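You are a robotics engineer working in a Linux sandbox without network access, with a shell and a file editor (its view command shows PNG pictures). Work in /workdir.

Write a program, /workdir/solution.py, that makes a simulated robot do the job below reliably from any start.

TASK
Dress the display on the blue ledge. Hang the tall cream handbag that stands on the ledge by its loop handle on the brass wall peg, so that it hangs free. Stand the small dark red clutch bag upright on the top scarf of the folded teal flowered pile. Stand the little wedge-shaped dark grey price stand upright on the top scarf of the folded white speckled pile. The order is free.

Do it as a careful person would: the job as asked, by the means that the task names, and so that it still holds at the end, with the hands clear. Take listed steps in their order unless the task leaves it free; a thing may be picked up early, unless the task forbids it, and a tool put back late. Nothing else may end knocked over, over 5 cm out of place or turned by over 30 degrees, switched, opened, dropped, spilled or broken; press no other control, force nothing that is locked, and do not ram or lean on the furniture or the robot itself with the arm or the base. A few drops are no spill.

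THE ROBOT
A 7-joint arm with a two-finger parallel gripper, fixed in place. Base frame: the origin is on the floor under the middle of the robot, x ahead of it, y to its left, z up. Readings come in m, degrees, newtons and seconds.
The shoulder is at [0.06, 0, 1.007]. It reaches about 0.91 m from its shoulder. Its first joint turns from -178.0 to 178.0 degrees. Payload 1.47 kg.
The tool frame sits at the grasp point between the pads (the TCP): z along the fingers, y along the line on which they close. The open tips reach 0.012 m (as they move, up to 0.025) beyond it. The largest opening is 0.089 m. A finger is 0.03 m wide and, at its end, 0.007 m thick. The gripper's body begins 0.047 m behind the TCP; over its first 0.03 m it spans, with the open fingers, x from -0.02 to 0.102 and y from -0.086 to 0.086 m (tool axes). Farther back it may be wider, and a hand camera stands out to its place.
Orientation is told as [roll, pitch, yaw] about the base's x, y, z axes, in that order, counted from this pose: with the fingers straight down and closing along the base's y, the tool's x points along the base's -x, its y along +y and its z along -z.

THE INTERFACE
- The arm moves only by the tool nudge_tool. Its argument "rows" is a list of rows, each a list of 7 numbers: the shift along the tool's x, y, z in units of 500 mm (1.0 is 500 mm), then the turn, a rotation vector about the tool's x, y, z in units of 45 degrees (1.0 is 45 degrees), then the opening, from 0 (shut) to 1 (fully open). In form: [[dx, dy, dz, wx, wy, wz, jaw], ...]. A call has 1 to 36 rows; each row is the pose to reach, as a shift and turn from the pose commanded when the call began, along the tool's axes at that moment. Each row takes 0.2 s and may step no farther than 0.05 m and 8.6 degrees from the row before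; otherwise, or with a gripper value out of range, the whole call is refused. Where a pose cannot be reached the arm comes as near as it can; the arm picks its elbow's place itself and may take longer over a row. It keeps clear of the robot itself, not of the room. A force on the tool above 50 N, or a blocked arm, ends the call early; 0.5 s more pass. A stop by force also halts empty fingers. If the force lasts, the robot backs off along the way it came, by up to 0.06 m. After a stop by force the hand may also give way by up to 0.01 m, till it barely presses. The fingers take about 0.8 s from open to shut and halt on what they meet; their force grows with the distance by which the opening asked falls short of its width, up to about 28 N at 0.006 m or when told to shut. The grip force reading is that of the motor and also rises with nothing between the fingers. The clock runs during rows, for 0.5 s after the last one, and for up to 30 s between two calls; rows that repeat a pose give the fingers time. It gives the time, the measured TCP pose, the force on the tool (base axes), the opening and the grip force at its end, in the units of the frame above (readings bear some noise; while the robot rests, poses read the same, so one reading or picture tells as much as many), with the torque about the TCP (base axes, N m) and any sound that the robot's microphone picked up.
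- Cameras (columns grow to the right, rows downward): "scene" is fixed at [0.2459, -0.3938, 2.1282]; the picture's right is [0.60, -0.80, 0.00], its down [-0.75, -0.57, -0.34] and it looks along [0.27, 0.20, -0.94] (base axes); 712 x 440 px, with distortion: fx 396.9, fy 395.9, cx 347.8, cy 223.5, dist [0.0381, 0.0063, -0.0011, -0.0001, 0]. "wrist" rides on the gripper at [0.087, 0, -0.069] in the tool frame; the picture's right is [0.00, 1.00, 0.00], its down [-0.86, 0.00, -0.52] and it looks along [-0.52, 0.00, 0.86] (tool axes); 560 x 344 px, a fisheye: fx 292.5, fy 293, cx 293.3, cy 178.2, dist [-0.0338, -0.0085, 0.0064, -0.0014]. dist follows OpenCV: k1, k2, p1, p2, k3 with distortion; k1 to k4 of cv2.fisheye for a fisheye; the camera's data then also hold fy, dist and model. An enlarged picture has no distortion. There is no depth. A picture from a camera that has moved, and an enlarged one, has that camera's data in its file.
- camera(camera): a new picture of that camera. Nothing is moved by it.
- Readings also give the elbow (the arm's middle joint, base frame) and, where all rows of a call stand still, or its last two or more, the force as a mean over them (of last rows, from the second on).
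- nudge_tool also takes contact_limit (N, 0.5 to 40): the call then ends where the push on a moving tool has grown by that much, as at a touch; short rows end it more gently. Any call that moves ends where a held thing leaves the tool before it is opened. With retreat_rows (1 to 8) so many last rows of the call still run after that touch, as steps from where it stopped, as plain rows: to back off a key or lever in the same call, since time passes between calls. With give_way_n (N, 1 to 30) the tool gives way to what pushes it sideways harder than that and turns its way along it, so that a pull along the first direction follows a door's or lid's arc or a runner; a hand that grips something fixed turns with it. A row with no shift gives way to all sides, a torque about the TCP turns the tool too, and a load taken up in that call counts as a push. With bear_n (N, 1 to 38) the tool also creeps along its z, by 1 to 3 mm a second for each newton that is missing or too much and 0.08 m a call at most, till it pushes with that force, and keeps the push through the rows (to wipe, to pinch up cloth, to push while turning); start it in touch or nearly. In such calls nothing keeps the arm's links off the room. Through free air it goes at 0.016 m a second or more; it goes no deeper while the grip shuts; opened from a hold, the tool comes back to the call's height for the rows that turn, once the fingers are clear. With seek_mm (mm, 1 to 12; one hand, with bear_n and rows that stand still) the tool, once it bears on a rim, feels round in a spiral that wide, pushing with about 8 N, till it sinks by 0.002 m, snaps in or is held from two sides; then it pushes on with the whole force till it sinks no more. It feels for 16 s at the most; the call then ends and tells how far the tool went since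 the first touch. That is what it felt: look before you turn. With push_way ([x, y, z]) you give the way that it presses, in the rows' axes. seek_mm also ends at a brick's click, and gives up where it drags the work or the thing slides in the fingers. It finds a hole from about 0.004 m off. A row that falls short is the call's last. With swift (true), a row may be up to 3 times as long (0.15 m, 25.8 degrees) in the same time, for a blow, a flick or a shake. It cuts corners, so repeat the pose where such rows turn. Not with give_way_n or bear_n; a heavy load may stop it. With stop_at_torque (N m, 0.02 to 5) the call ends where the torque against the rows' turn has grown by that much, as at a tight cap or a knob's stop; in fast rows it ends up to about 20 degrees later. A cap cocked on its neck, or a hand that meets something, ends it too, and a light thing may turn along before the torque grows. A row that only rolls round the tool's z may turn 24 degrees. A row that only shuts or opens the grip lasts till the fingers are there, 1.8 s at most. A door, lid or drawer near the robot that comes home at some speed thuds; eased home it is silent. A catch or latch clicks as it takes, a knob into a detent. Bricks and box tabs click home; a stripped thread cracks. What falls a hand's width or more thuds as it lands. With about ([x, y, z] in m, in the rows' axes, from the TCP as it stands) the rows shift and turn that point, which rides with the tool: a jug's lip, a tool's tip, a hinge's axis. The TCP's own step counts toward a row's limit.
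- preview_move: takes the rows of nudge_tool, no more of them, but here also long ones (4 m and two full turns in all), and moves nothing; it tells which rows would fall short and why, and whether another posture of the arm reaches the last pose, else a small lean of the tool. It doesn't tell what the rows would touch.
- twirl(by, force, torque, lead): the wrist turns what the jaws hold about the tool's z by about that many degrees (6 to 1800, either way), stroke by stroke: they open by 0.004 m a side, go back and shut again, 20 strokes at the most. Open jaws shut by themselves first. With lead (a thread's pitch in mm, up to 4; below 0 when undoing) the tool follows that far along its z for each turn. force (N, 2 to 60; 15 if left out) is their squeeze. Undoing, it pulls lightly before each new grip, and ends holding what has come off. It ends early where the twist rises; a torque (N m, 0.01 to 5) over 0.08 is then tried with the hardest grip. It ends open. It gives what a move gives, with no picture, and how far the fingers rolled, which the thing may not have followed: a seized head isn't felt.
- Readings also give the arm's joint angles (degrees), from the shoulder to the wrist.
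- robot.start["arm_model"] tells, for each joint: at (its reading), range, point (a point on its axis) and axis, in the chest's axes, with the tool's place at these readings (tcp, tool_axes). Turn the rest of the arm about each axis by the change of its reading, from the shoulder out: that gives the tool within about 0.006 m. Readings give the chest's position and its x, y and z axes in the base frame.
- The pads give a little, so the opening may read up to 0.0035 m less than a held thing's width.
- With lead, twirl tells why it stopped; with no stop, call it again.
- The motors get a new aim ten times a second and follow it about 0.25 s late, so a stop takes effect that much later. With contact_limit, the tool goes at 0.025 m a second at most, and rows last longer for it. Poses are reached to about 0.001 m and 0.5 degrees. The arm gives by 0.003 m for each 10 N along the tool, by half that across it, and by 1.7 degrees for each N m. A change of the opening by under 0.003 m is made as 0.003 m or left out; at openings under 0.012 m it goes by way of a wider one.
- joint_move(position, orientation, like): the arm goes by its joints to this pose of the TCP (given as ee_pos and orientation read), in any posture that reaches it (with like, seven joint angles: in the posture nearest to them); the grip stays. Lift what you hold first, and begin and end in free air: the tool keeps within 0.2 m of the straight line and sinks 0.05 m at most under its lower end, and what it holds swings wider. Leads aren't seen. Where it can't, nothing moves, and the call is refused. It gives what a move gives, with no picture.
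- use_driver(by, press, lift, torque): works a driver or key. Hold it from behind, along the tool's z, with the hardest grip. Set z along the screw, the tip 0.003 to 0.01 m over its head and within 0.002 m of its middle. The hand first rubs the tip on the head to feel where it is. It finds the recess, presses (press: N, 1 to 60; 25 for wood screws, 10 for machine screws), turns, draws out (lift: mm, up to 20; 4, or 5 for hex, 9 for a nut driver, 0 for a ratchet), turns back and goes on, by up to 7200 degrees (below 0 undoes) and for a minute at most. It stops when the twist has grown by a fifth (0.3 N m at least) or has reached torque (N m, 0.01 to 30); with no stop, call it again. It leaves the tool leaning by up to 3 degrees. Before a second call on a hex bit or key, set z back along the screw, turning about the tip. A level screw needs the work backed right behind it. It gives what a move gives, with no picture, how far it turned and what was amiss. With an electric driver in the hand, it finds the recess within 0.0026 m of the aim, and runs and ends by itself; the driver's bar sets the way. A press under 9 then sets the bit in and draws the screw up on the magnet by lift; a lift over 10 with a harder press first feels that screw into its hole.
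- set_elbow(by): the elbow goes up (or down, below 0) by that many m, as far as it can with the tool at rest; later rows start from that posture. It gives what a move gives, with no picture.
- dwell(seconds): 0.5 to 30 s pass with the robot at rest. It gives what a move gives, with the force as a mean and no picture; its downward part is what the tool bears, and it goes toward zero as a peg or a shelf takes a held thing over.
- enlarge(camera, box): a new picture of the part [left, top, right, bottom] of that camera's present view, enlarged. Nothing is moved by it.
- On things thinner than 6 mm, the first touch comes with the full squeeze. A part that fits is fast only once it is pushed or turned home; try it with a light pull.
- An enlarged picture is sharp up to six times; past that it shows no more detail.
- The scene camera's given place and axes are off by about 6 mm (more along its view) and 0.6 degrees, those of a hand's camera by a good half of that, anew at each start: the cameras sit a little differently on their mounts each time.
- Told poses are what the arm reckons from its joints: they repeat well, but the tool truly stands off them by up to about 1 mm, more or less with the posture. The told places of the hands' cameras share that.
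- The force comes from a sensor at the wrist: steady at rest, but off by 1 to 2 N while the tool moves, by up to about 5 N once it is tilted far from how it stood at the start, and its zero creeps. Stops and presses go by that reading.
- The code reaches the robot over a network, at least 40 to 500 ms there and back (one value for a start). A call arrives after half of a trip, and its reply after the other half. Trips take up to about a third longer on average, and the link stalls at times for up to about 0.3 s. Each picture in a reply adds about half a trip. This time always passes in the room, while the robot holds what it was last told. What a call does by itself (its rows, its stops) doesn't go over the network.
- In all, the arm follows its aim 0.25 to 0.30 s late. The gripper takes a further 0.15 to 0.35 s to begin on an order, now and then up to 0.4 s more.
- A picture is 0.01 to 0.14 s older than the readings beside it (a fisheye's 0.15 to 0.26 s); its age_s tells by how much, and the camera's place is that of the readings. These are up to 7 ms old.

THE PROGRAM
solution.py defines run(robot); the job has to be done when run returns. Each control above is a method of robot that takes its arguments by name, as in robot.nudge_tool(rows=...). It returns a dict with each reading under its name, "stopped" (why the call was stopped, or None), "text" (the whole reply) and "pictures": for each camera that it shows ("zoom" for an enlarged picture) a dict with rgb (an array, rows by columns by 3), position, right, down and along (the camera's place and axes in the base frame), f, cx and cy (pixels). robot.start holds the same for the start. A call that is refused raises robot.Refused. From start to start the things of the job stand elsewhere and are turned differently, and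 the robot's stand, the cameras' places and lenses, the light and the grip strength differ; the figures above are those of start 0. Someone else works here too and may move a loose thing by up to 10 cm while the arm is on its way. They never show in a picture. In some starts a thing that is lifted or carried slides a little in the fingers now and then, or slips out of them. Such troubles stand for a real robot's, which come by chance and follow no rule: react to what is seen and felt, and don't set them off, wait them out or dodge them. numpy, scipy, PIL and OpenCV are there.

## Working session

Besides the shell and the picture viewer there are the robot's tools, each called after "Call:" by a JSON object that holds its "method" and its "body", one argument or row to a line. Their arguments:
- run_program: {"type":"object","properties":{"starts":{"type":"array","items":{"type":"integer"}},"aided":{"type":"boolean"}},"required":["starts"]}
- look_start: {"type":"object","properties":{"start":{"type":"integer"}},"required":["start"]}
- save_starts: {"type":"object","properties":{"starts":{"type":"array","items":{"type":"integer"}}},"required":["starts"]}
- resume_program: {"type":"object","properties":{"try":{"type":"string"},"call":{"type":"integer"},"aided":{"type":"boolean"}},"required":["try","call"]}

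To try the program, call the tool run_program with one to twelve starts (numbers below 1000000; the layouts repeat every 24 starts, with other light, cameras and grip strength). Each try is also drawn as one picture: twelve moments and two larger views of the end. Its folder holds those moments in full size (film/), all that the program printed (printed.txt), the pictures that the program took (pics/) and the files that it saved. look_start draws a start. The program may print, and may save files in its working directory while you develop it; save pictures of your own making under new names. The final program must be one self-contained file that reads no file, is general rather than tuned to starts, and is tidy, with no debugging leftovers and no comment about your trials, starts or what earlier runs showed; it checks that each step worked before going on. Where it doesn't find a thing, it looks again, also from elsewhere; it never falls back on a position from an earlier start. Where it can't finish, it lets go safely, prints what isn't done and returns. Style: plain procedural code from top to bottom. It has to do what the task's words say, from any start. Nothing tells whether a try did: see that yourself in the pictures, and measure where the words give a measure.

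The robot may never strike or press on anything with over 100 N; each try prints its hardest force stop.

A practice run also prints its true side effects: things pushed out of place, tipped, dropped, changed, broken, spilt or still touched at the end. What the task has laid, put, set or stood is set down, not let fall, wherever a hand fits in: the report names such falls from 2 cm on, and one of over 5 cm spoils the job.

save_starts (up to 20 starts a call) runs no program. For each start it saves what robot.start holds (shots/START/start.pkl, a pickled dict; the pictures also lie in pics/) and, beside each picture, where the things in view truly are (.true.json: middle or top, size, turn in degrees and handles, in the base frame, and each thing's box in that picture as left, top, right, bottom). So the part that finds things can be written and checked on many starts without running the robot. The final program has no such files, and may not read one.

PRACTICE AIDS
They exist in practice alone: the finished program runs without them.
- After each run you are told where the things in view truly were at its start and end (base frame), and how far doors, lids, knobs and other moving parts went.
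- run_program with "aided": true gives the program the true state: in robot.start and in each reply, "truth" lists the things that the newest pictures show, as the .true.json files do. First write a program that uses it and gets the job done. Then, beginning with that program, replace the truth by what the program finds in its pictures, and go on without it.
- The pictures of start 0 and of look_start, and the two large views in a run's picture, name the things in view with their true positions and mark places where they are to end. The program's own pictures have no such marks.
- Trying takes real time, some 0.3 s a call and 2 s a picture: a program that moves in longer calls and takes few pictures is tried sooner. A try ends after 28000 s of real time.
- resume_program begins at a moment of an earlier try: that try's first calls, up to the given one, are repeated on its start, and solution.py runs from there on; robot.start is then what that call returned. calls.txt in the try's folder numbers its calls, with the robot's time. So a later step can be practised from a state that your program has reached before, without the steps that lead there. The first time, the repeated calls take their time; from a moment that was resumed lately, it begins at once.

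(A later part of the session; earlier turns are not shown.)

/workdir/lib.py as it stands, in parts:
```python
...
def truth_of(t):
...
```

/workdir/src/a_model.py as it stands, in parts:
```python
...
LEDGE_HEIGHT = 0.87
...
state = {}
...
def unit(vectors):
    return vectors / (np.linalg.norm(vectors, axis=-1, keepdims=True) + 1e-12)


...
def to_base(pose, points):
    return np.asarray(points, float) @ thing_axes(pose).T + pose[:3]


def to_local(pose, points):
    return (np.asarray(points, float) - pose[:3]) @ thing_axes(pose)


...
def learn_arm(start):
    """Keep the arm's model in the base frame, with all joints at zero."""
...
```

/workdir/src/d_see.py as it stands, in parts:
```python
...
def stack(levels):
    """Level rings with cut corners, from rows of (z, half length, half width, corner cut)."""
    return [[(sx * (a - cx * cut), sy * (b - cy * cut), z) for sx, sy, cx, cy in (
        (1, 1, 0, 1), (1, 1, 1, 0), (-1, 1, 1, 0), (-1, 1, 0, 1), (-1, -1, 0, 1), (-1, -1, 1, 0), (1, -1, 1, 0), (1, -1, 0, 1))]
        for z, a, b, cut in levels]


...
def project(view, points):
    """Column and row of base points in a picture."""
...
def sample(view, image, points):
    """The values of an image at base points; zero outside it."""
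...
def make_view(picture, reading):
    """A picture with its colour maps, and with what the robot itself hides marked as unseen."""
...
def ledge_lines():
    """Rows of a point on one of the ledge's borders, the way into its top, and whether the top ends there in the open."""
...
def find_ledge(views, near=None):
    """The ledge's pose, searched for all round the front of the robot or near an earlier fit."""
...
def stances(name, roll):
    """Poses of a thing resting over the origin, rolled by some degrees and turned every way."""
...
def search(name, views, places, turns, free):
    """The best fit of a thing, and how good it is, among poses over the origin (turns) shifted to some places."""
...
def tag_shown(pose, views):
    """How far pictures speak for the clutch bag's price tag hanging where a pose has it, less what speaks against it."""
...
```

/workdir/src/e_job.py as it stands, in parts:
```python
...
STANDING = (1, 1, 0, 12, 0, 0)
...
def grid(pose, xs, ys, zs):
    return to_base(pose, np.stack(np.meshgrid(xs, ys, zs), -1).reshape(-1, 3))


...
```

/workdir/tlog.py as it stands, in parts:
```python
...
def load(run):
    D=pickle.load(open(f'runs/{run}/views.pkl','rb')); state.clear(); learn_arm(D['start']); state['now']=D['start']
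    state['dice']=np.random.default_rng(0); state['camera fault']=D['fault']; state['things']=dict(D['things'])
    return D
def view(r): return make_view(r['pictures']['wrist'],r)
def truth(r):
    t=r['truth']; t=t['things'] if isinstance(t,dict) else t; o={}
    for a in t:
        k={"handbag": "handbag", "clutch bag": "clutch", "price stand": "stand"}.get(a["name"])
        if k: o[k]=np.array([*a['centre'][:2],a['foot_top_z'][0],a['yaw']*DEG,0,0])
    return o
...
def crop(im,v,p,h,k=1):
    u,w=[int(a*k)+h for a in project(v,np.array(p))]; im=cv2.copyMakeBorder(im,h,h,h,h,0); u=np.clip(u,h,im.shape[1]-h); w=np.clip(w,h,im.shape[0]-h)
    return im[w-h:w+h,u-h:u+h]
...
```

View /workdir/runs/029_start101/film.png

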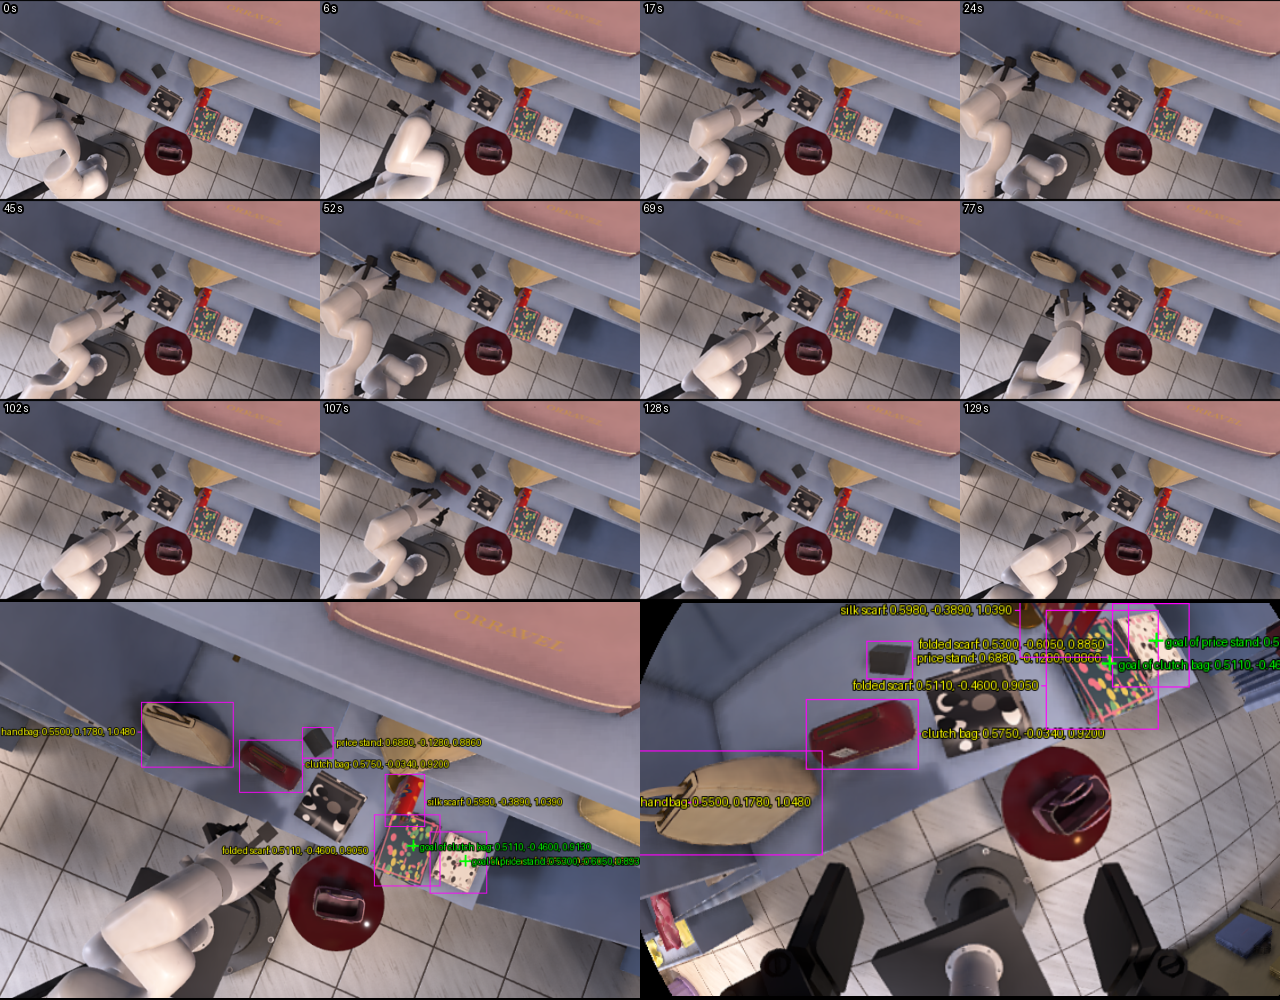

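```bash
cd /workdir && cat lib.py | head -60; cat > tledge.py <<'E'
from tlog import *
import os
def cases():
    for s in sorted(int(os.path.basename(d)) for d in glob.glob('shots/*')):
        d,t=lib.load(s); yield 's%d'%s,d,np.r_[lib.truth_of(t)['ledge'],0,0]
    for r in sorted(glob.glob('runs/0[12]*_start*/views.pkl')):
        s=int(r.split('start')[1].split('/')[0])
        if s<40: continue
        D=pickle.load(open(r,'rb'))
        if 'scene' not in D['start'].get('pictures',{}) or D['start']['clock']>0: continue
        yield 'r%d'%s,D['start'],np.r_[lib.truth_of(lib.load(s%24)[1])['ledge'],0,0]
if __name__=='__main__':
  out=[]
  for n,d,L in cases():
    state.clear(); learn_arm(d); state.update({'now':d,'dice':np.random.default_rng(0),'camera fault':np.zeros(6)})
    views=[make_view(d['pictures'][c],d) for c in('wrist','scene')]
    p,f=find_ledge(views); e=to_local(L,p[:3]); q,g=find_ledge(views,L)
    out.append('%s %d,%d %.2f/%.2f%s'%(n,e[0]*1000,e[1]*1000,f,g,' <<<<' if np.abs(e).max()>0.04 else ''))
  print(' | '.join(out))
E
OMP_NUM_THREADS=1 python3 tledge.py
```

```text
import numpy as np, cv2, pickle, json
from scipy.spatial.transform import Rotation as Rot
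R0=np.diag([-1.,1,-1])
def load(s):
    d=pickle.load(open(f'/workdir/shots/{s}/start.pkl','rb'))
    t=json.load(open(f'/workdir/shots/{s}/pics/000_scene.true.json'))['things']+json.load(open(f'/workdir/shots/{s}/pics/000_wrist.true.json'))['things']
    return d,t
def loadpic(f):
    p=json.load(open(f[:-4]+'.json'))
    for k in ('position','right','down','along'): p[k]=np.array(p[k])
    p['rgb']=cv2.imread(f)[:,:,::-1].copy()
    return p
def axes(p): return np.array([p['right'],p['down'],p['along']],float)
def project(p,P):
    P=np.asarray(P,float); c=(P-np.asarray(p['position']))@axes(p).T
    x,y,z=c[...,0],c[...,1],c[...,2]
    k=p.get('dist'); m=p.get('model')
    if m=='fisheye':
        r=np.hypot(x,y)+1e-12; t=np.arctan2(r,z); t2=t*t
        s=t*(1+t2*(k[0]+t2*(k[1]+t2*(k[2]+t2*k[3]))))/r
        u,v=x*s,y*s
    else:
        u,v=x/z,y/z
        if k is not None and m=='radial':
            r2=u*u+v*v; s=1+r2*(k[0]+r2*(k[1]+r2*k[4]))
            u,v=u*s+2*k[2]*u*v+k[3]*(r2+2*u*u), v*s+k[2]*(r2+2*v*v)+2*k[3]*u*v
    return np.stack([u*p['f']+p['cx'],v*p.get('fy',p['f'])+p['cy']],-1)
def rays(p,uv):
    uv=np.asarray(uv,float); u=(uv[...,0]-p['cx'])/p['f']; v=(uv[...,1]-p['cy'])/p.get('fy',p['f'])
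    k=p.get('dist'); m=p.get('model')
    if m=='fisheye':
        rd=np.hypot(u,v)+1e-12; t=rd.copy()
        for _ in range(12):
            t2=t*t; t=rd/(1+t2*(k[0]+t2*(k[1]+t2*(k[2]+t2*k[3]))))
        c=np.stack([u/rd*np.sin(t),v/rd*np.sin(t),np.cos(t)],-1)
    else:
        x,y=u,v
        if m=='radial':
            for _ in range(12):
                r2=x*x+y*y; s=1+r2*(k[0]+r2*(k[1]+r2*k[4]))
                x,y=(u-2*k[2]*x*y-k[3]*(r2+2*x*x))/s,(v-k[2]*(r2+2*y*y)-2*k[3]*x*y)/s
        c=np.stack([x,y,np.ones_like(x)],-1); c/=np.linalg.norm(c,axis=-1,keepdims=True)
    return c@axes(p)
def onplane(p,uv,val,ax=2):
    d=rays(p,uv); o=np.asarray(p['position'])
    return o+d*((val-o[ax])/d[...,ax])[...,None]
def tri(obs):
    A=np.zeros((3,3)); b=np.zeros(3)
    for p,uv in obs:
        d=rays(p,uv); M=np.eye(3)-np.outer(d,d); A+=M; b+=M@np.asarray(p['position'])
    return np.linalg.solve(A,b)
def truth_of(t):
    o={}
    for th in t:
        n=th['name']; sz=th.get('size')
        k={'handbag':'handbag','clutch bag':'clutch','price stand':'stand'}.get(n)
        if n=='folded scarf' and abs(th['centre'][2]-0.905)<0.003 and sz[0]>0.15: k='teal'
        if n=='folded scarf' and abs(th['centre'][2]-0.885)<0.003 and sz[0]<0.15: k='white'
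        if k: o[k]=np.array([*th['centre'][:2],th['foot_top_z'][0] if k not in('teal','white') else 0.87,np.radians(th['yaw'])])
    yaw=np.radians(45*round(np.degrees(o['teal'][3]-np.radians(4))/45)); c,s=np.cos(yaw),np.sin(yaw); M=np.array([[c,-s],[s,c]])
s0 -8,-4 0.90/0.90 | s1 -8,7 0.84/0.84 | s2 -8,0 0.77/0.77 | s3 -2,-18 0.77/0.77 | s4 -10,9 0.88/0.88 | s5 -8,-7 0.85/0.85 | s6 2,-11 0.79/0.79 | s7 -9,1 0.82/0.82 | s8 -3,2 0.83/0.83 | s9 16,2 0.73/0.73 | s10 -4,-7 0.82/0.82 | s11 -13,-3 0.89/0.89 | s12 -5,291 0.70/0.69 <<<< | s13 -1,-10 0.91/0.91 | s14 -5,-21 0.91/0.91 | s15 -5,-17 0.80/0.80 | s16 -9,-3 0.73/0.73 | s17 0,-11 0.80/0.80 | s18 -11,32 0.74/0.74 | s19 -13,2 0.83/0.83 | s20 -1,5 0.86/0.85 | s21 -9,-13 0.73/0.72 | s22 -12,7 0.82/0.82 | s23 1,-7 0.89/0.89 | s24 -7,-1 0.77/0.77 | s25 -1,-12 0.83/0.83 | s26 -8,0 0.76/0.76 | s27 -12,-5 0.83/0.82 | s28 2,9 0.82/0.82 | s29 -6,-5 0.75/0.75 | s30 -1,-14 0.82/0.82 | s31 -12,1 0.84/0.84 | s32 -15,-5 0.74/0.74 | s33 -13,-4 0.85/0.85 | s34 10,1 0.77/0.77 | s35 0,1 0.82/0.82 | s36 -8,1 0.86/0.85 | s37 -7,-2 0.85/0.85 | s38 3,-13 0.73/0.73 | s39 6,-2 0.88/0.87 | r48 6,-18 0.78/0.78 | r73 -1,6 0.72/0.72 | r74 -9,-2 0.78/0.78 | r75 6,-4 0.73/0.73 | r76 -12,0 0.91/0.91 | r77 0,-5 0.77/0.77 | r78 -7,-5 0.81/0.80 | r79 -10,8 0.79/0.79 | r80 -14,3 0.83/0.83 | r81 0,-33 0.76/0.76 | r82 -4,-18 0.74/0.74 | r83 -6,-7 0.87/0.87 | r84 -23,0 0.75/0.75 | r85 -17,-8 0.86/0.86 | r86 3,-12 0.74/0.73 | r87 -8,-5 0.81/0.81 | r88 -6,9 0.83/0.83 | r89 -8,-2 0.87/0.87 | r90 4,-7 0.80/0.80 | r91 -7,0 0.87/0.87 | r92 -12,0 0.81/0.81 | r93 -9,-4 0.93/0.93 | r94 1,-8 0.72/0.72 | r95 0,-12 0.85/0.85 | r96 -6,1 0.80/0.80 | r100 -6,-6 0.95/0.95 | r101 -3,311 0.71/0.70 <<<< | r102 -11,-2 0.67/0.67 | r103 -6,-4 0.90/0.90 | r104 -6,-7 0.78/0.78 | r105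 -11,-3 0.78/0.78 | r106 -11,-2 0.83/0.83 | r107 -4,298 0.66/0.64 <<<< | r108 -2,-5 0.83/0.83 | r97 -5,4 0.83/0.83 | r98 -13,4 0.71/0.71 | r99 -18,318 0.75/0.74 <<<<
```

```bash
cd /workdir && cat > t1.py <<'E'
from tledge import *
ims=[]
for n,d,L in cases():
    if n not in('r101','r107'): continue
    state.clear(); learn_arm(d); state.update({'now':d,'dice':np.random.default_rng(0),'camera fault':np.zeros(6)})
    views=[make_view(d['pictures'][c],d) for c in('wrist','scene')]
    p,f=find_ledge(views); q,g=find_ledge(views,L); row=[]
    for v in views[::-1]:
        im=v['rgb'][:,:,::-1].copy(); im=np.uint8(np.clip(im*(0.5+0.5*v['seen'][...,None])*1.3,0,255))
        for pose,col in((p,(0,0,255)),(q,(0,255,0))):
            for u in np.transpose(project(v,to_base(pose,ledge_lines()[0]))): cv2.circle(im,tuple(np.int32(np.clip(u,-999,9999))),2,col,-1)
        row.append(cv2.copyMakeBorder(im,0,460-im.shape[0],0,0,0))
    ims.append(np.hstack(row))
w=max(i.shape[1] for i in ims); cv2.imwrite('v/a.png',np.vstack([cv2.copyMakeBorder(i,0,0,0,w-i.shape[1],0) for i in ims]))
E
OMP_NUM_THREADS=1 python3 t1.py
```

```text
(no output)
```

View /workdir/v/a.png

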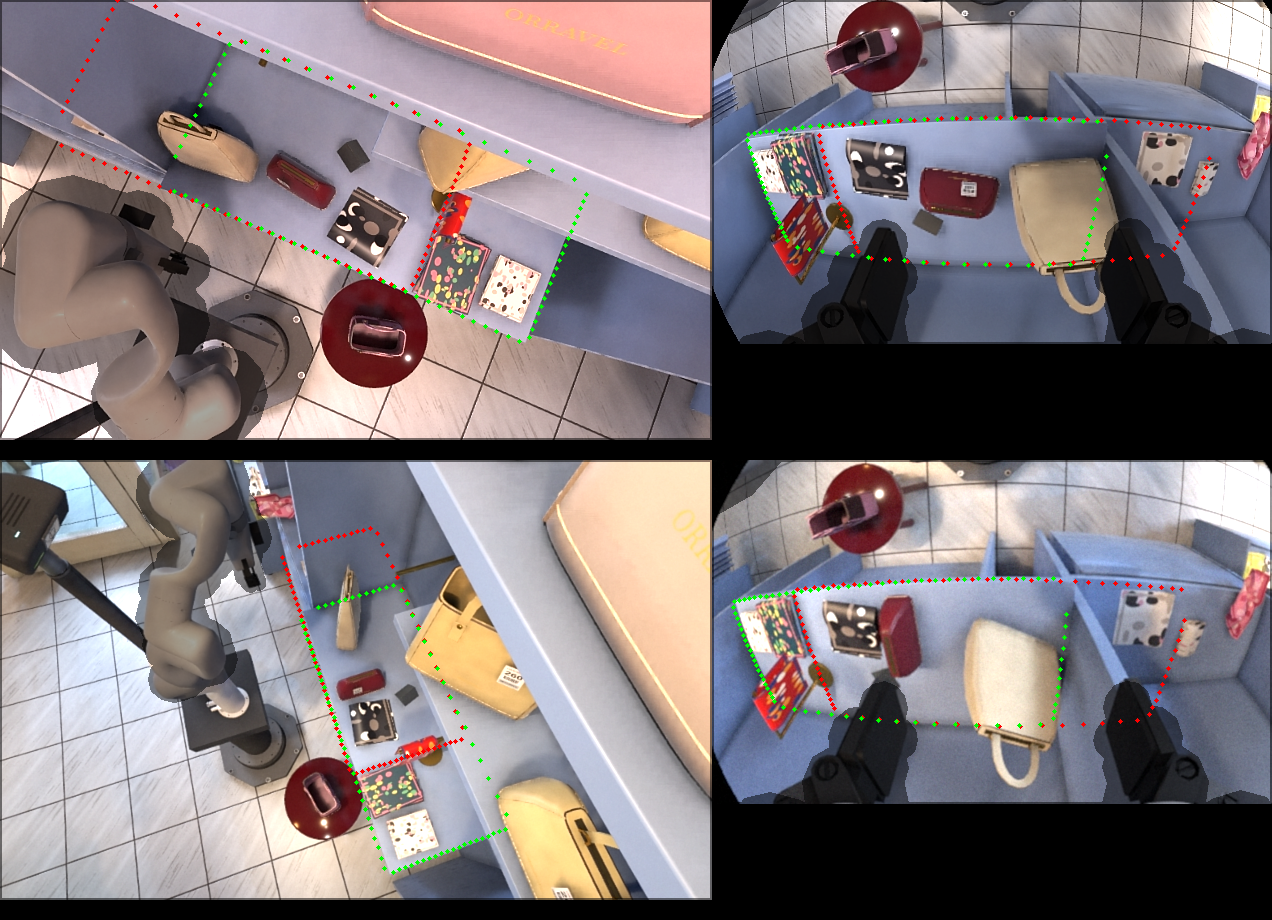

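Call:
{"method": "save_starts", "body": {
  "starts": [40,41,42,43,44,45,46,47,49,50,51,52,53,54,55,56,57,58,59,60]
}}

```text
shots/40: start.pkl, pics/000_scene.true.json, pics/000_wrist.true.json
shots/41: start.pkl, pics/000_scene.true.json, pics/000_wrist.true.json
shots/42: start.pkl, pics/000_scene.true.json, pics/000_wrist.true.json
shots/43: start.pkl, pics/000_scene.true.json, pics/000_wrist.true.json
shots/44: start.pkl, pics/000_scene.true.json, pics/000_wrist.true.json
shots/45: start.pkl, pics/000_scene.true.json, pics/000_wrist.true.json
shots/46: start.pkl, pics/000_scene.true.json, pics/000_wrist.true.json
shots/47: start.pkl, pics/000_scene.true.json, pics/000_wrist.true.json
shots/49: start.pkl, pics/000_scene.true.json, pics/000_wrist.true.json
shots/50: start.pkl, pics/000_scene.true.json, pics/000_wrist.true.json
shots/51: start.pkl, pics/000_scene.true.json, pics/000_wrist.true.json
shots/52: start.pkl, pics/000_scene.true.json, pics/000_wrist.true.json
shots/53: start.pkl, pics/000_scene.true.json, pics/000_wrist.true.json
shots/54: start.pkl, pics/000_scene.true.json, pics/000_wrist.true.json
shots/55: start.pkl, pics/000_scene.true.json, pics/000_wrist.true.json
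shots/56: start.pkl, pics/000_scene.true.json, pics/000_wrist.true.json
shots/57: start.pkl, pics/000_scene.true.json, pics/000_wrist.true.json
shots/58: start.pkl, pics/000_scene.true.json, pics/000_wrist.true.json
shots/59: start.pkl, pics/000_scene.true.json, pics/000_wrist.true.json
shots/60: start.pkl, pics/000_scene.true.json, pics/000_wrist.true.json
```

Call:
{"method": "save_starts", "body": {
  "starts": [61,62,63,64,65,66,67,68,69,70,71,72,200,201,202,203,204,205,206,207]
}}

```text
shots/61: start.pkl, pics/000_scene.true.json, pics/000_wrist.true.json
shots/62: start.pkl, pics/000_scene.true.json, pics/000_wrist.true.json
shots/63: start.pkl, pics/000_scene.true.json, pics/000_wrist.true.json
shots/64: start.pkl, pics/000_scene.true.json, pics/000_wrist.true.json
shots/65: start.pkl, pics/000_scene.true.json, pics/000_wrist.true.json
shots/66: start.pkl, pics/000_scene.true.json, pics/000_wrist.true.json
shots/67: start.pkl, pics/000_scene.true.json, pics/000_wrist.true.json
shots/68: start.pkl, pics/000_scene.true.json, pics/000_wrist.true.json
shots/69: start.pkl, pics/000_scene.true.json, pics/000_wrist.true.json
shots/70: start.pkl, pics/000_scene.true.json, pics/000_wrist.true.json
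shots/71: start.pkl, pics/000_scene.true.json, pics/000_wrist.true.json
shots/72: start.pkl, pics/000_scene.true.json, pics/000_wrist.true.json
shots/200: start.pkl, pics/000_scene.true.json, pics/000_wrist.true.json
shots/201: start.pkl, pics/000_scene.true.json, pics/000_wrist.true.json
shots/202: start.pkl, pics/000_scene.true.json, pics/000_wrist.true.json
shots/203: start.pkl, pics/000_scene.true.json, pics/000_wrist.true.json
shots/204: start.pkl, pics/000_scene.true.json, pics/000_wrist.true.json
shots/205: start.pkl, pics/000_scene.true.json, pics/000_wrist.true.json
shots/206: start.pkl, pics/000_scene.true.json, pics/000_wrist.true.json
shots/207: start.pkl, pics/000_scene.true.json, pics/000_wrist.true.json
```

Call:
{"method": "save_starts", "body": {
  "starts": [208,209,210,211,212,213,214,215,216,217,218,219,220,221,222,223,224,225,226,227]
}}

```text
shots/208: start.pkl, pics/000_scene.true.json, pics/000_wrist.true.json
shots/209: start.pkl, pics/000_scene.true.json, pics/000_wrist.true.json
shots/210: start.pkl, pics/000_scene.true.json, pics/000_wrist.true.json
shots/211: start.pkl, pics/000_scene.true.json, pics/000_wrist.true.json
shots/212: start.pkl, pics/000_scene.true.json, pics/000_wrist.true.json
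shots/213: start.pkl, pics/000_scene.true.json, pics/000_wrist.true.json
shots/214: start.pkl, pics/000_scene.true.json, pics/000_wrist.true.json
shots/215: start.pkl, pics/000_scene.true.json, pics/000_wrist.true.json
shots/216: start.pkl, pics/000_scene.true.json, pics/000_wrist.true.json
shots/217: start.pkl, pics/000_scene.true.json, pics/000_wrist.true.json
shots/218: start.pkl, pics/000_scene.true.json, pics/000_wrist.true.json
shots/219: start.pkl, pics/000_scene.true.json, pics/000_wrist.true.json
shots/220: start.pkl, pics/000_scene.true.json, pics/000_wrist.true.json
shots/221: start.pkl, pics/000_scene.true.json, pics/000_wrist.true.json
shots/222: start.pkl, pics/000_scene.true.json, pics/000_wrist.true.json
shots/223: start.pkl, pics/000_scene.true.json, pics/000_wrist.true.json
shots/224: start.pkl, pics/000_scene.true.json, pics/000_wrist.true.json
shots/225: start.pkl, pics/000_scene.true.json, pics/000_wrist.true.json
shots/226: start.pkl, pics/000_scene.true.json, pics/000_wrist.true.json
shots/227: start.pkl, pics/000_scene.true.json, pics/000_wrist.true.json
```

Call:
{"method": "save_starts", "body": {
  "starts": [228,229,230,231,232,233,234,235,236,237,238,239,240,241,242,243,244,245,246,247]
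}}

```text
shots/228: start.pkl, pics/000_scene.true.json, pics/000_wrist.true.json
shots/229: start.pkl, pics/000_scene.true.json, pics/000_wrist.true.json
shots/230: start.pkl, pics/000_scene.true.json, pics/000_wrist.true.json
shots/231: start.pkl, pics/000_scene.true.json, pics/000_wrist.true.json
shots/232: start.pkl, pics/000_scene.true.json, pics/000_wrist.true.json
shots/233: start.pkl, pics/000_scene.true.json, pics/000_wrist.true.json
shots/234: start.pkl, pics/000_scene.true.json, pics/000_wrist.true.json
shots/235: start.pkl, pics/000_scene.true.json, pics/000_wrist.true.json
shots/236: start.pkl, pics/000_scene.true.json, pics/000_wrist.true.json
shots/237: start.pkl, pics/000_scene.true.json, pics/000_wrist.true.json
shots/238: start.pkl, pics/000_scene.true.json, pics/000_wrist.true.json
shots/239: start.pkl, pics/000_scene.true.json, pics/000_wrist.true.json
shots/240: start.pkl, pics/000_scene.true.json, pics/000_wrist.true.json
shots/241: start.pkl, pics/000_scene.true.json, pics/000_wrist.true.json
shots/242: start.pkl, pics/000_scene.true.json, pics/000_wrist.true.json
shots/243: start.pkl, pics/000_scene.true.json, pics/000_wrist.true.json
shots/244: start.pkl, pics/000_scene.true.json, pics/000_wrist.true.json
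shots/245: start.pkl, pics/000_scene.true.json, pics/000_wrist.true.json
shots/246: start.pkl, pics/000_scene.true.json, pics/000_wrist.true.json
shots/247: start.pkl, pics/000_scene.true.json, pics/000_wrist.true.json
```

```bash
cd /workdir && cat > t1.py <<'E'
from tledge import *
k=int(sys.argv[1]); out=[]; F={'teal':[],'handbag':[]}
for i,(n,d,L) in enumerate(cases()):
    if i%2!=k: continue
    state.clear(); learn_arm(d); state.update({'now':d,'dice':np.random.default_rng(0),'camera fault':np.zeros(6)})
    views=[make_view(d['pictures'][c],d) for c in('wrist','scene')]
    T=lib.truth_of(lib.load(int(n[1:])%24)[1])
    places=grid(np.zeros(6),np.arange(-0.5,1,0.015),np.arange(-1,1,0.015),[LEDGE_HEIGHT]); places=places[np.abs(np.hypot(*places[:,:2].T)-0.7)<0.35]
    for name in F:
        p,f=search(name,views,places,stances(name,0),STANDING); e=np.linalg.norm(p[:2]-T[name][:2]); F[name].append((e,f))
        if e>0.04: out.append('%s %s e%.2f f%.2f'%(n,name,e,f))
print(out); print({k:np.percentile(v,[0,5,50,95,100],axis=0).T for k,v in F.items()})
E
export OMP_NUM_THREADS=1; time (python3 t1.py 0 & python3 t1.py 1; wait)
```

```text
[]
{'teal': array([[0.002, 0.004, 0.01 , 0.024, 0.026],
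       [0.263, 0.283, 0.338, 0.415, 0.429]]), 'handbag': array([[0.001, 0.002, 0.007, 0.017, 0.019],
       [0.289, 0.329, 0.429, 0.565, 0.605]])}
['s6 handbag e1.09 f0.29', 's200 handbag e0.91 f0.23', 's232 teal e1.54 f0.36', 'r80 teal e0.40 f0.32']
{'teal': array([[0.002, 0.003, 0.01 , 0.022, 1.537],
       [0.211, 0.264, 0.329, 0.414, 0.455]]), 'handbag': array([[0.001, 0.001, 0.006, 0.02 , 1.091],
       [0.229, 0.312, 0.446, 0.561, 0.592]])}
real	1m7.796s
user	2m10.985s
sys	0m1.366s
```

```bash
cd /workdir && grep -v "search\|tag_shown" runs/029_start102/log.txt | cut -c1-190 | sed -n 14,62p
```

```text
  68.1       TRUE stand [0.299, -0.219, 0.038] 63 0
  74.8     nudge (0.043 -0.383 0.089|-52 30 0) F [0.9, 0.9, -1.1] op 0.066 
  74.8       TRUE stand [0.047, -0.387, 0.072] 38 1
  80.4     nudge (0.105 -0.650 0.071|-52 30 0) F [1.0, 0.6, -0.9] op 0.066 
  80.4       TRUE stand [0.109, -0.655, 0.055] 38 1
  80.4 carry True op 0.066 
  82.2     nudge (0.105 -0.651 0.055|-52 30 0) F [0.8, 0.7, 0.0] op 0.066 stopped in row 3: the force on the tool changed by as much a
  82.2       TRUE stand [0.109, -0.655, 0.036] 38 0
  82.2 lower True 
  83.8     nudge (0.104 -0.650 0.056|-52 30 0) F [0.8, 0.6, -0.3] op 0.0888 
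  86.5     nudge (0.092 -0.634 0.150|-52 30 0) F [0.8, 0.6, -0.3] op 0.0888 
  86.5 make_move end 
 113.6 survey unseen [] stand(0.109 -0.654 0.020|40 0 0) clutch(0.079 -0.119 0.000|-170 0 0) handbag(0.077 0.096 0.000|38 0 0) peg(0.257 0.005 0.408|0 0 0) [6s]
 125.9 plan clutch (0.091 -0.506 0.040|2 0 0) posture 0 turn 180 lean 7 up 0.07 heading 2 cost 0.3 
 130.9     nudge (0.064 -0.121 0.164|10 7 -0) F [0.3, 0.5, 0.2] op 0.0759 
 130.9 fit_at clutch 0.57 share 1.00 
 132.3     nudge (0.066 -0.122 0.163|10 7 -0) F [0.5, 0.4, 0.1] op 0.0759 
 135.9     nudge (0.065 -0.121 0.094|10 7 0) F [0.3, 0.2, 0.4] op 0.0759 
 135.9 fit_at clutch 0.43 share 0.89 
 138.9     nudge (0.066 -0.121 0.095|10 7 0) F [0.2, -0.1, 3.0] op 0.0297 
 138.9 pick_up clutch True (0.079 -0.119 0.000|-170 0 0) op 0.0297 
 140.3     nudge (0.066 -0.122 0.115|10 7 0) F [0.3, 0.2, -1.8] op 0.0297 
 140.3       TRUE clutch [0.079, -0.119, 0.068] -171 5
 147.7     nudge (0.068 -0.115 0.152|-39 7 0) F [0.5, 0.5, -1.9] op 0.0297 
 147.7       TRUE clutch [0.079, -0.123, 0.104] 140 6
 154.1     nudge (0.048 -0.476 0.159|-47 7 0) F [-0.1, 0.8, -0.8] op 0.0269 
 154.1       TRUE stand [0.119, -0.68, 0.036] 14 0
 154.1       TRUE clutch [0.053, -0.481, 0.102] 132 16
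 154.1       TRUE fs0.170/0.91 [0.142, -0.598, 0.041] 14 6
 160.5     nudge (0.077 -0.506 0.156|2 7 0) F [0.3, 0.2, -1.8] op 0.0269 
 160.5       TRUE stand [0.123, -0.69, 0.036] 10 0
 160.5       TRUE clutch [0.085, -0.505, 0.099] -179 14
 160.5       TRUE fs0.170/0.91 [0.154, -0.611, 0.042] 9 6
 160.5 carry True op 0.0269 
 162.7     nudge (0.077 -0.506 0.130|2 7 0) F [0.3, 0.3, -0.3] op 0.0269 stopped in row 4: the force on the tool changed by as much a
 162.7       TRUE clutch [0.092, -0.505, 0.08] -179 0
 162.7 lower True 
 164.4     nudge (0.077 -0.506 0.131|2 7 0) F [0.3, 0.2, 0.4] op 0.0552 
 167.1     nudge (0.072 -0.506 0.230|2 7 0) F [0.2, 0.5, 0.2] op 0.0552 
 167.1 make_move end 
 214.1 route NONE (-0.066 -0.188 0.437|-25 30 -0) (0.032 -0.604 0.110|-85 35 0) 
 247.9 survey unseen ['stand'] stand(0.109 -0.654 0.020|40 0 0) clutch(0.093 -0.499 0.040|-178 0 0) handbag(0.077 0.096 0.000|38 0 0) peg(0.257 0.005 0.408|0 0 0) [9s]
 256.1 plan handbag (0.322 0.005 0.072|66 0 0) posture 1 turn 15 lean 85 up 0.06 heading 66 cost 2.4 
 266.2     nudge (0.064 0.049 0.424|59 69 0) F [-0.2, 0.0, 1.0] op 0.0499 
 266.2 fit_at handbag 0.31 share 0.77 
 268.4     nudge (0.061 0.075 0.414|53 85 0) F [-0.4, 0.3, 0.7] op 0.0499 
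 271.9     nudge (0.074 0.092 0.351|53 85 0) F [-0.7, 0.2, 0.9] op 0.0499 
 273.8     nudge (0.073 0.091 0.352|53 85 0) F [-1.5, -0.5, 2.4] op 0.008 
 273.8       TRUE handbag [0.076, 0.097, 0.178] 53 0
```

```bash
cd /workdir && cat > t3.py <<'E'
import glob,re,sys
import numpy as np
for name,h in(('clutch',0.05),('stand',0.016),('handbag',0.178)):
  out=[]
  for f in sorted(glob.glob('runs/0[12]*_start*/log.txt')):
    L=open(f).read().split('\n'); on=False; hand=None; pl=''
    for l in L:
        if ' plan '+name in l and 'posture' in l: pl=re.search(r'turn (\S+) lean (\S+)',l).groups()
        m=re.search(r'nudge \((\S+) (\S+) (\S+)\|.* op (\S+)',l)
        if m: hand=float(m[3]); op=float(m[4])
        if 'pick_up %s True'%name in l: on=True; rec=[]; z0=hand
        m=re.search(r'TRUE %s \[(\S+), (\S+), (\S+)\] (\S+) (\S+)'%name,l)
        if on and m and op>0.003: rec.append(((hand-float(m[3]))-(z0-h),float(m[5])))
        if on and (' carry ' in l or 'left the tool' in l):
            on=False
            if rec: out.append('%s:%s/%s t%d>%d s%d'%(f.split('start')[1].split('/')[0],*(pl or '??'),rec[0][1],max(r[1] for r in rec),1000*max(r[0] for r in rec)))
  print(name,' | '.join(out))
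E
python3 t3.py
```

```text
clutch 74:0/7 t1>1 s-1 | 75:180/14 t1>10 s5 | 76:168/36 t2>2 s-1 | 76:0/36 t2>2 s0 | 77:0/36 t2>2 s0 | 78:180/7 t2>2 s-1 | 79:180/7 t2>2 s-1 | 80:180/7 t2>2 s-3 | 81:180/7 t4>9 s3 | 82:180/36 t7>7 s-2 | 83:180/14 t5>5 s-2 | 84:0/7 t4>25 s8 | 85:180/7 t1>1 s-5 | 86:180/7 t2>2 s-2 | 87:0/14 t1>1 s0 | 87:0/14 t0>0 s10 | 88:168/28 t1>3 s1 | 89:180/14 t3>5 s2 | 90:0/14 t1>1 s0 | 90:0/14 t1>1 s0 | 91:0/14 t0>0 s0 | 92:168/14 t1>1 s1 | 93:180/14 t4>6 s3 | 94:0/28 t0>0 s0 | 95:0/14 t1>1 s0 | 96:180/14 t1>2 s1 | 100:168/21 t1>1 s0 | 102:180/7 t5>16 s12 | 103:0/14 t0>0 s1 | 104:0/7 t0>0 s0 | 105:0/14 t0>0 s1 | 105:0/14 t1>1 s25 | 106:180/14 t3>17 s10 | 108:180/14 t0>0 s22 | 97:0/14 t1>1 s1 | 98:0/14 t0>1 s0
stand 3:-90/38 t0>0 s3 | 48:-90/22 t0>0 s0 | 48:-90/22 t0>0 s0 | 74:-90/30 t0>0 s0 | 75:-90/40 t0>0 s23 | 75:-90/40 t1>1 s0 | 76:-90/30 t0>1 s0 | 77:-90/30 t0>0 s0 | 78:-90/30 t1>1 s0 | 79:-90/30 t0>0 s0 | 80:-90/30 t0>1 s2 | 81:-81/30 t0>1 s1 | 82:-90/50 t0>0 s0 | 82:-90/40 t0>1 s0 | 83:-90/30 t0>0 s0 | 84:-90/20 t1>1 s5 | 85:-90/30 t0>0 s0 | 86:90/30 t0>1 s2 | 87:-90/30 t0>1 s4 | 88:-90/30 t0>0 s0 | 89:-90/40 t0>1 s1 | 90:-90/20 t1>1 s1 | 92:-90/30 t0>0 s0 | 93:-90/30 t0>2 s4 | 94:-90/20 t1>1 s0 | 95:-90/20 t0>1 s4 | 96:-90/20 t0>0 s1 | 89:-99/40 t0>0 s0 | 93:-90/20 t0>0 s0 | 93:-90/30 t0>0 s-2 | 96:-90/20 t0>0 s0 | 96:-90/20 t0>0 s-1 | 88:-90/20 t1>1 s0 | 88:90/20 t0>0 s-2 | 91:107/30 t1>1 s1 | 91:-83/20 t0>1 s0 | 100:-90/20 t0>0 s1 | 102:-90/30 t0>1 s4 | 103:-90/40 t1>1 s5 | 104:-90/30 t0>0 s0 | 105:-90/40 t1>1 s8 | 106:-90/30 t0>0 s0 | 108:-90/20 t0>3 s7 | 97:-90/30 t1>1 s0 | 98:-90/20 t0>0 s0 | 98:-90/20 t0>0 s0 | 98:-90/30 t0>0 s0
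handbag 75:0/85 t1>1 s0 | 76:0/75 t0>1 s0 | 77:0/95 t0>0 s0 | 78:28/85 t1>1 s0 | 79:-15/95 t1>1 s0 | 80:0/75 t0>0 s0 | 81:0/95 t0>0 s6 | 82:0/95 t0>0 s0 | 83:0/95 t0>0 s0 | 84:0/95 t0>1 s7 | 85:0/85 t0>0 s1 | 86:0/95 t1>1 s1 | 86:0/95 t0>0 s0 | 87:0/95 t0>0 s1 | 88:0/75 t0>0 s0 | 89:-15/95 t1>1 s0 | 90:0/85 t0>0 s0 | 91:0/65 t0>0 s0 | 91:0/85 t0>1 s1 | 91:0/85 t0>0 s1 | 91:0/95 t0>0 s0 | 92:0/95 t0>0 s0 | 93:0/95 t0>0 s0 | 94:0/95 t0>1 s0 | 95:15/85 t0>0 s0 | 96:0/95 t0>0 s0 | 100:0/75 t0>1 s0 | 102:0/85 t0>0 s0 | 102:0/95 t0>0 s1 | 103:0/95 t0>1 s9 | 104:-15/75 t0>0 s2 | 105:0/95 t0>0 s0 | 106:0/95 t0>0 s0 | 108:0/95 t0>0 s1 | 97:180/75 t0>0 s1 | 98:152/95 t1>1 s1
```

```bash
cd /workdir && cat > t4.py <<'E'
from tlog import *
ims=[]
for run in('029_start102','029_start104','029_start106'):
    D=load(run); best=[]
    for r in D['views']:
        if 'clutch' not in r['things']: continue
        v=view(r); p=r['things']['clutch']; e=to_local(p,v['position'])
        if np.linalg.norm(e)<0.5 and e[1]<-0.05 and unit(p[:3]-v['position'])@v['axes'][2]>0.75: best.append((-e[1]/np.linalg.norm(e)**2,v,p))
    best.sort(key=lambda b:-b[0])
    for _,v,p in best[:1]:
        k=4; im=cv2.resize(v['rgb'][:,:,::-1],None,fx=k,fy=k,interpolation=cv2.INTER_CUBIC); im=np.uint8(255*(im/255)**0.6)
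        for x in np.arange(-0.04,0.041,0.01):
            for z,y in((0.05,-0.028),(0.06,-0.026),(0.07,-0.022),(0.08,-0.018),(0.09,-0.014)):
                u=(np.array(project(v,to_base(p,[x,y,z])))+0.5)*k; cv2.circle(im,tuple(np.int32(u)),2,(0,255,0) if abs(x)>1e-4 else (255,255,0),-1)
        ims.append(crop(im,v,to_base(p,[0,0,0.06]),200,k))
cv2.imwrite('v/a.png',np.hstack(ims))
E
OMP_NUM_THREADS=1 python3 t4.py
```

```text
(no output)
```

View /workdir/v/a.png

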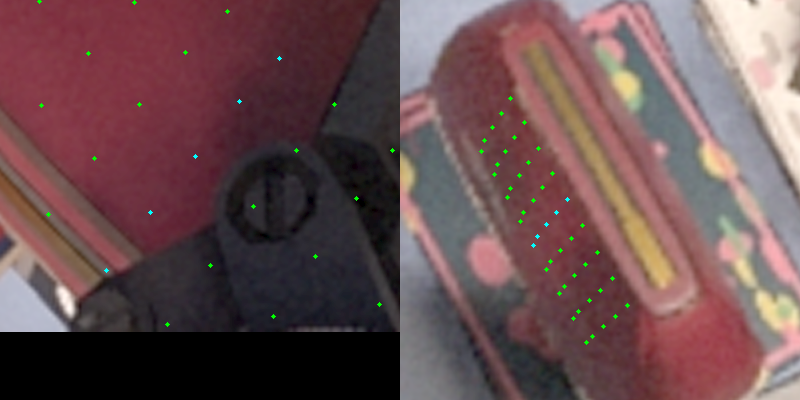

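```bash
cd /workdir && cat > t4.py <<'E'
from tlog import *
best=[]
for run in sorted(glob.glob('runs/02[09]_start*')):
    D=load(run[5:]); b=[]
    for r in D['views'][:22]:
        try: p=truth(r)['clutch']
        except KeyError: continue
        if 'dark scarf' not in state['things'] or p[2]>0.875: continue
        pos=np.array(r['pictures']['wrist']['position']); al=np.array(r['pictures']['wrist']['along'])
        for flip in(0,1):
            q=p+[0,0,0,np.pi*flip,0,0]; e=to_local(q,pos)
            if e[1]<-0.05 and unit(p[:3]-pos)@al>0.7: b.append(((-e[1]+0.3*e[2])/np.linalg.norm(e)**2,r,q))
    b.sort(key=lambda b:-b[0])
    for s,r,q in b[:4]:
        v=view(r)
        if tag_shown(q,[v])>0.1: best.append((s,v,q)); break
best.sort(key=lambda b:-b[0]); ims=[]
for _,v,p in best[:4]:
    xs,zs=np.meshgrid(np.arange(-0.07,0.03,0.0003),np.arange(0.105,0.0,-0.0003))
    ys=-np.interp(zs,[0,0.02,0.06,0.1],[0.031,0.033,0.026,0.01])-0.003
    im=sample(v,v['rgb'][:,:,::-1].copy(),to_base(p,np.stack([xs,ys,zs],-1))); im=np.uint8(255*(im/255)**0.6)
    for x in np.arange(-0.06,0.03,0.01):
        for z in np.arange(0.02,0.101,0.02): cv2.circle(im,(int((x+0.07)/0.0003),int((0.105-z)/0.0003)),2,(0,255,0) if abs(x)>1e-4 else (255,255,0),-1)
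    ims.append(im)
cv2.imwrite('v/a.png',np.hstack(ims))
E
OMP_NUM_THREADS=1 python3 t4.py
```

```text
(no output)
```

View /workdir/v/a.png

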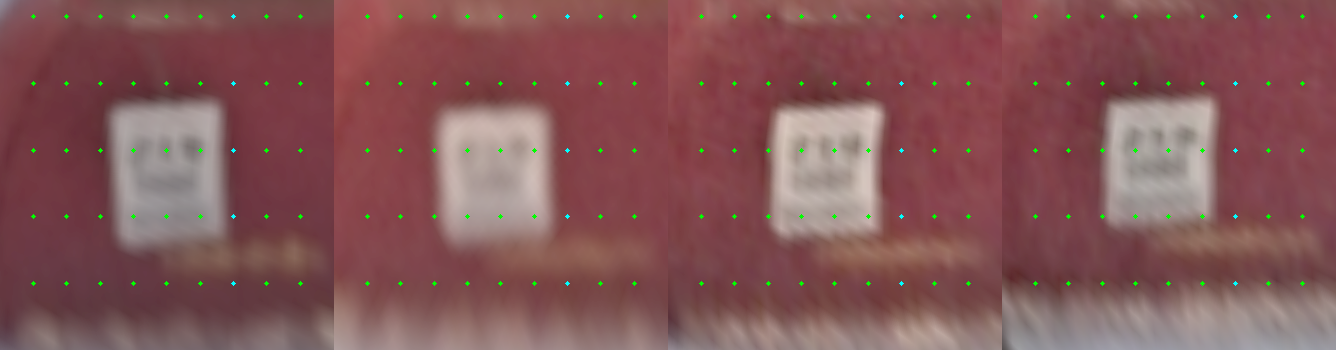

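```bash
cd /workdir && f() { echo "== $1"; grep -v "search\|tag_shown" runs/029_start$1/log.txt | awk -v a=$2 -v b=$3 '$1>=a && $1<=b' | cut -c1-175; }; f 102 273 300; f 97 60 165;  f 100 50 68; f 108 40 64
```

```text
== 102
 273.8     nudge (0.073 0.091 0.352|53 85 0) F [-1.5, -0.5, 2.4] op 0.008 
 273.8       TRUE handbag [0.076, 0.097, 0.178] 53 0
 273.8 pick_up handbag True (0.077 0.096 0.000|38 0 0) op 0.008 
 275.5     nudge (0.074 0.092 0.373|53 85 -0) F [-0.4, 0.1, 0.8] op 0.0 stopped in row 3: the held thing left the tool; the commande
 275.5       TRUE handbag [0.072, 0.09, 0.178] 54 0
 276.7     nudge (0.074 0.092 0.373|53 85 -0) F [-0.3, 0.3, 0.8] op 0.0 
 279.1     nudge (0.025 0.029 0.400|53 85 -0) F [-0.7, 0.4, 0.9] op 0.0 
 279.1 make_move end 
 279.1 route NONE (0.025 0.029 0.400|53 85 -0) (-0.066 -0.188 0.437|-25 30 0) 
 279.1 route NONE (0.025 0.029 0.400|53 85 -0) (-0.039 -0.123 0.426|-2 46 -0) 
 279.1 route NONE (0.025 0.029 0.400|53 85 -0) (-0.011 -0.058 0.415|22 63 -0) 
 282.8 edge_out (0.019 -0.010 0.401|61 82 -0) 
 282.8 route NONE (0.019 -0.010 0.401|61 82 -0) (-0.066 -0.188 0.437|-25 30 0) 
 282.8 route NONE (0.019 -0.010 0.401|61 82 -0) (-0.040 -0.135 0.426|1 46 -0) 
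== 97
  61.3     nudge (0.246 -0.276 0.101|30 30 0) F [-0.3, 0.4, -0.6] op 0.084 
  61.3 fit_at stand 0.75 share 1.00 
  62.9     nudge (0.245 -0.277 0.102|29 30 -0) F [-0.2, -0.3, -0.2] op 0.084 
  66.9     nudge (0.272 -0.261 0.029|30 30 0) F [0.1, -0.1, -0.5] op 0.084 
  66.9 fit_at stand 0.75 share 0.84 
  69.7     nudge (0.272 -0.262 0.029|30 30 0) F [0.0, 0.0, -0.3] op 0.0659 
  69.7 pick_up stand True (0.276 -0.260 0.000|119 0 0) op 0.0659 
  71.2     nudge (0.272 -0.262 0.051|29 30 0) F [-0.3, 0.2, -1.2] op 0.0659 
  71.2       TRUE stand [0.276, -0.26, 0.038] 120 1
  78.7     nudge (0.054 -0.349 0.162|1 30 -0) F [-0.3, 0.1, -1.4] op 0.0659 
  78.7       TRUE stand [0.059, -0.349, 0.149] 91 0
  85.3     nudge (0.107 -0.666 0.070|-51 30 0) F [-0.1, -0.2, -0.7] op 0.0659 
  85.3       TRUE stand [0.109, -0.67, 0.057] 39 1
  85.3 carry True op 0.0659 
  87.4     nudge (0.107 -0.667 0.049|-51 30 0) F [-0.1, 0.1, 0.4] op 0.0659 stopped in row 4: the force on the tool changed by as much a
  87.4       TRUE stand [0.109, -0.67, 0.036] 39 0
  87.4 lower True 
  89.3     nudge (0.106 -0.666 0.049|-51 30 0) F [-0.3, 0.2, -0.1] op 0.0887 
  92.0     nudge (0.094 -0.651 0.144|-51 30 0) F [0.0, -0.3, -0.3] op 0.0887 
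  92.0 make_move end 
 120.2 survey unseen [] stand(0.112 -0.666 0.020|42 0 0) clutch(0.080 -0.072 0.000|1 0 0) handbag(0.152 0.055 0.000|-172 0 0) peg(0.265 -0.007 0.405|0 0 0) [6s]
 133.3 route NONE (0.105 -0.076 0.116|169 36 0) (0.071 -0.516 0.156|2 36 0) [3s]
 133.3 route NONE (0.105 -0.076 0.116|169 36 0) (0.071 -0.516 0.156|2 36 0) 
 133.3 route NONE (0.099 -0.075 0.116|169 21 0) (0.077 -0.516 0.156|2 21 0) 
 133.3 plan clutch (0.097 -0.515 0.040|2 0 0) posture 1 turn 168 lean 21 up 0.04 heading 2 cost 3.4 [11s]
 151.8     nudge (0.019 -0.076 0.283|67 1 0) F [-0.1, -0.1, -0.6] op 0.076 
 157.6     nudge (0.117 -0.079 0.175|169 21 -0) F [-0.1, -0.4, -0.8] op 0.076 
 157.6 fit_at clutch 0.56 share 1.00 
 159.2     nudge (0.117 -0.079 0.176|169 21 -0) F [-0.3, 0.0, -0.8] op 0.076 
 162.7     nudge (0.104 -0.076 0.120|169 21 0) F [-0.1, 0.1, -0.6] op 0.076 stopped in row 3: the force on the tool changed by as much a
 162.7       TRUE clutch [0.094, -0.122, 0.049] 3 0
 164.6     nudge (0.117 -0.079 0.176|169 21 0) F [-0.1, -0.3, -0.5] op 0.076 
 164.6 pick_up clutch False (0.080 -0.072 0.000|1 0 0) op 0.076 
 164.6 make_move end 
 164.6 route NONE (0.117 -0.079 0.176|169 21 0) (-0.064 -0.252 0.437|-26 30 0) 
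== 100
  53.4     nudge (0.280 -0.197 0.106|-29 20 0) F [0.0, 0.2, 0.2] op 0.0838 
  53.4 fit_at stand 0.72 share 1.00 
  54.4     nudge (0.278 -0.196 0.104|-29 20 -0) F [0.1, 0.3, 0.4] op 0.0838 
  58.1     nudge (0.298 -0.205 0.028|-29 20 0) F [0.0, -0.1, 0.1] op 0.0838 
  58.1 fit_at stand 0.40 share 0.82 
  60.3     nudge (0.278 -0.196 0.105|-29 20 0) F [0.4, -0.2, -0.1] op 0.0838 
  60.3 pick_up stand False (0.300 -0.207 0.000|61 0 0) op 0.0838 
  60.3 make_move end 
== 108
  50.8 plan stand (0.105 -0.648 0.020|38 0 0) posture 0 turn -90 lean 20 up 0.02 heading -52 cost 0.2 
  56.5     nudge (0.248 -0.289 0.105|32 20 -0) F [-0.8, -0.3, 0.1] op 0.084 
  56.5 fit_at stand 0.53 share 1.00 
  57.4     nudge (0.247 -0.287 0.104|32 20 -0) F [-0.4, -0.3, 0.1] op 0.084 
  61.2     nudge (0.265 -0.276 0.027|32 20 0) F [-0.1, -0.2, 0.4] op 0.084 
  61.2 fit_at stand 0.35 share 0.84 
  63.4     nudge (0.248 -0.287 0.105|32 20 0) F [-0.5, -0.1, 0.0] op 0.084 
  63.4 pick_up stand False (0.268 -0.275 0.000|122 0 0) op 0.084 
  63.4 make_move end 
```

```bash
cd /workdir && f() { echo "== $1"; grep -v "search\|tag_shown" runs/029_start$1/log.txt | awk -v a=$2 -v b=$3 '$1>=a && $1<=b' | cut -c1-175; }; f 102 282.9 345 | head -12;  f 103 283 400; grep -h "FAILED\|edge_out" runs/029*/log.txt | wc -l
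```

```text
== 102
 335.3 route NONE (-0.066 -0.188 0.437|-25 30 0) (0.032 -0.606 0.110|-86 35 0) 
== 103
 284.8     nudge (0.093 0.047 0.350|125 95 -0) F [0.3, -0.4, -0.5] op 0.05 
 287.1     nudge (0.092 0.047 0.351|125 95 -0) F [0.0, -0.1, 0.8] op 0.0079 
 287.1       TRUE handbag [0.09, 0.051, 0.178] -55 0
 287.1 pick_up handbag True (0.089 0.052 0.000|140 0 0) op 0.0079 
 288.7     nudge (0.093 0.047 0.373|125 95 0) F [0.2, -0.5, -0.7] op 0.0 stopped in row 3: the held thing left the tool; the commande
 288.7       TRUE handbag [0.081, 0.058, 0.178] -55 0
 290.0     nudge (0.093 0.047 0.373|125 95 0) F [0.3, -0.5, -0.6] op 0.0 
 292.2     nudge (0.138 -0.019 0.386|125 95 0) F [0.1, -0.6, -0.2] op 0.0 
 292.2 make_move end 
 328.7 survey unseen [] stand(0.107 -0.656 0.020|38 0 0) clutch(0.084 -0.515 0.040|1 0 0) handbag(0.081 0.060 0.000|125 0 0) peg(0.263 0.003 0.408|0 0 0) [6s]
 340.0 plan handbag (0.328 0.003 0.072|72 0 0) posture 2 turn 0 lean 95 up 0.01 heading 72 cost 1.2 
 347.7     nudge (0.035 -0.122 0.398|50 63 -0) F [0.0, 0.2, -0.1] op 0.05 
 352.9     nudge (0.131 -0.011 0.359|125 95 -0) F [0.2, -0.1, -0.3] op 0.05 
 352.9 fit_at handbag 0.08 share 0.71 
 352.9 pick_up handbag False (0.081 0.060 0.000|125 0 0) op 0.05 
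 352.9 make_move end 
 387.4 survey unseen [] stand(0.108 -0.655 0.020|40 0 0) clutch(0.084 -0.515 0.040|1 0 0) handbag(0.081 0.060 0.000|126 0 0) peg(0.263 0.003 0.408|0 0 0) [5s]
 398.4 plan handbag (0.328 0.003 0.072|72 0 0) posture 2 turn 0 lean 95 up 0.01 heading 72 cost 1.2 
1
```

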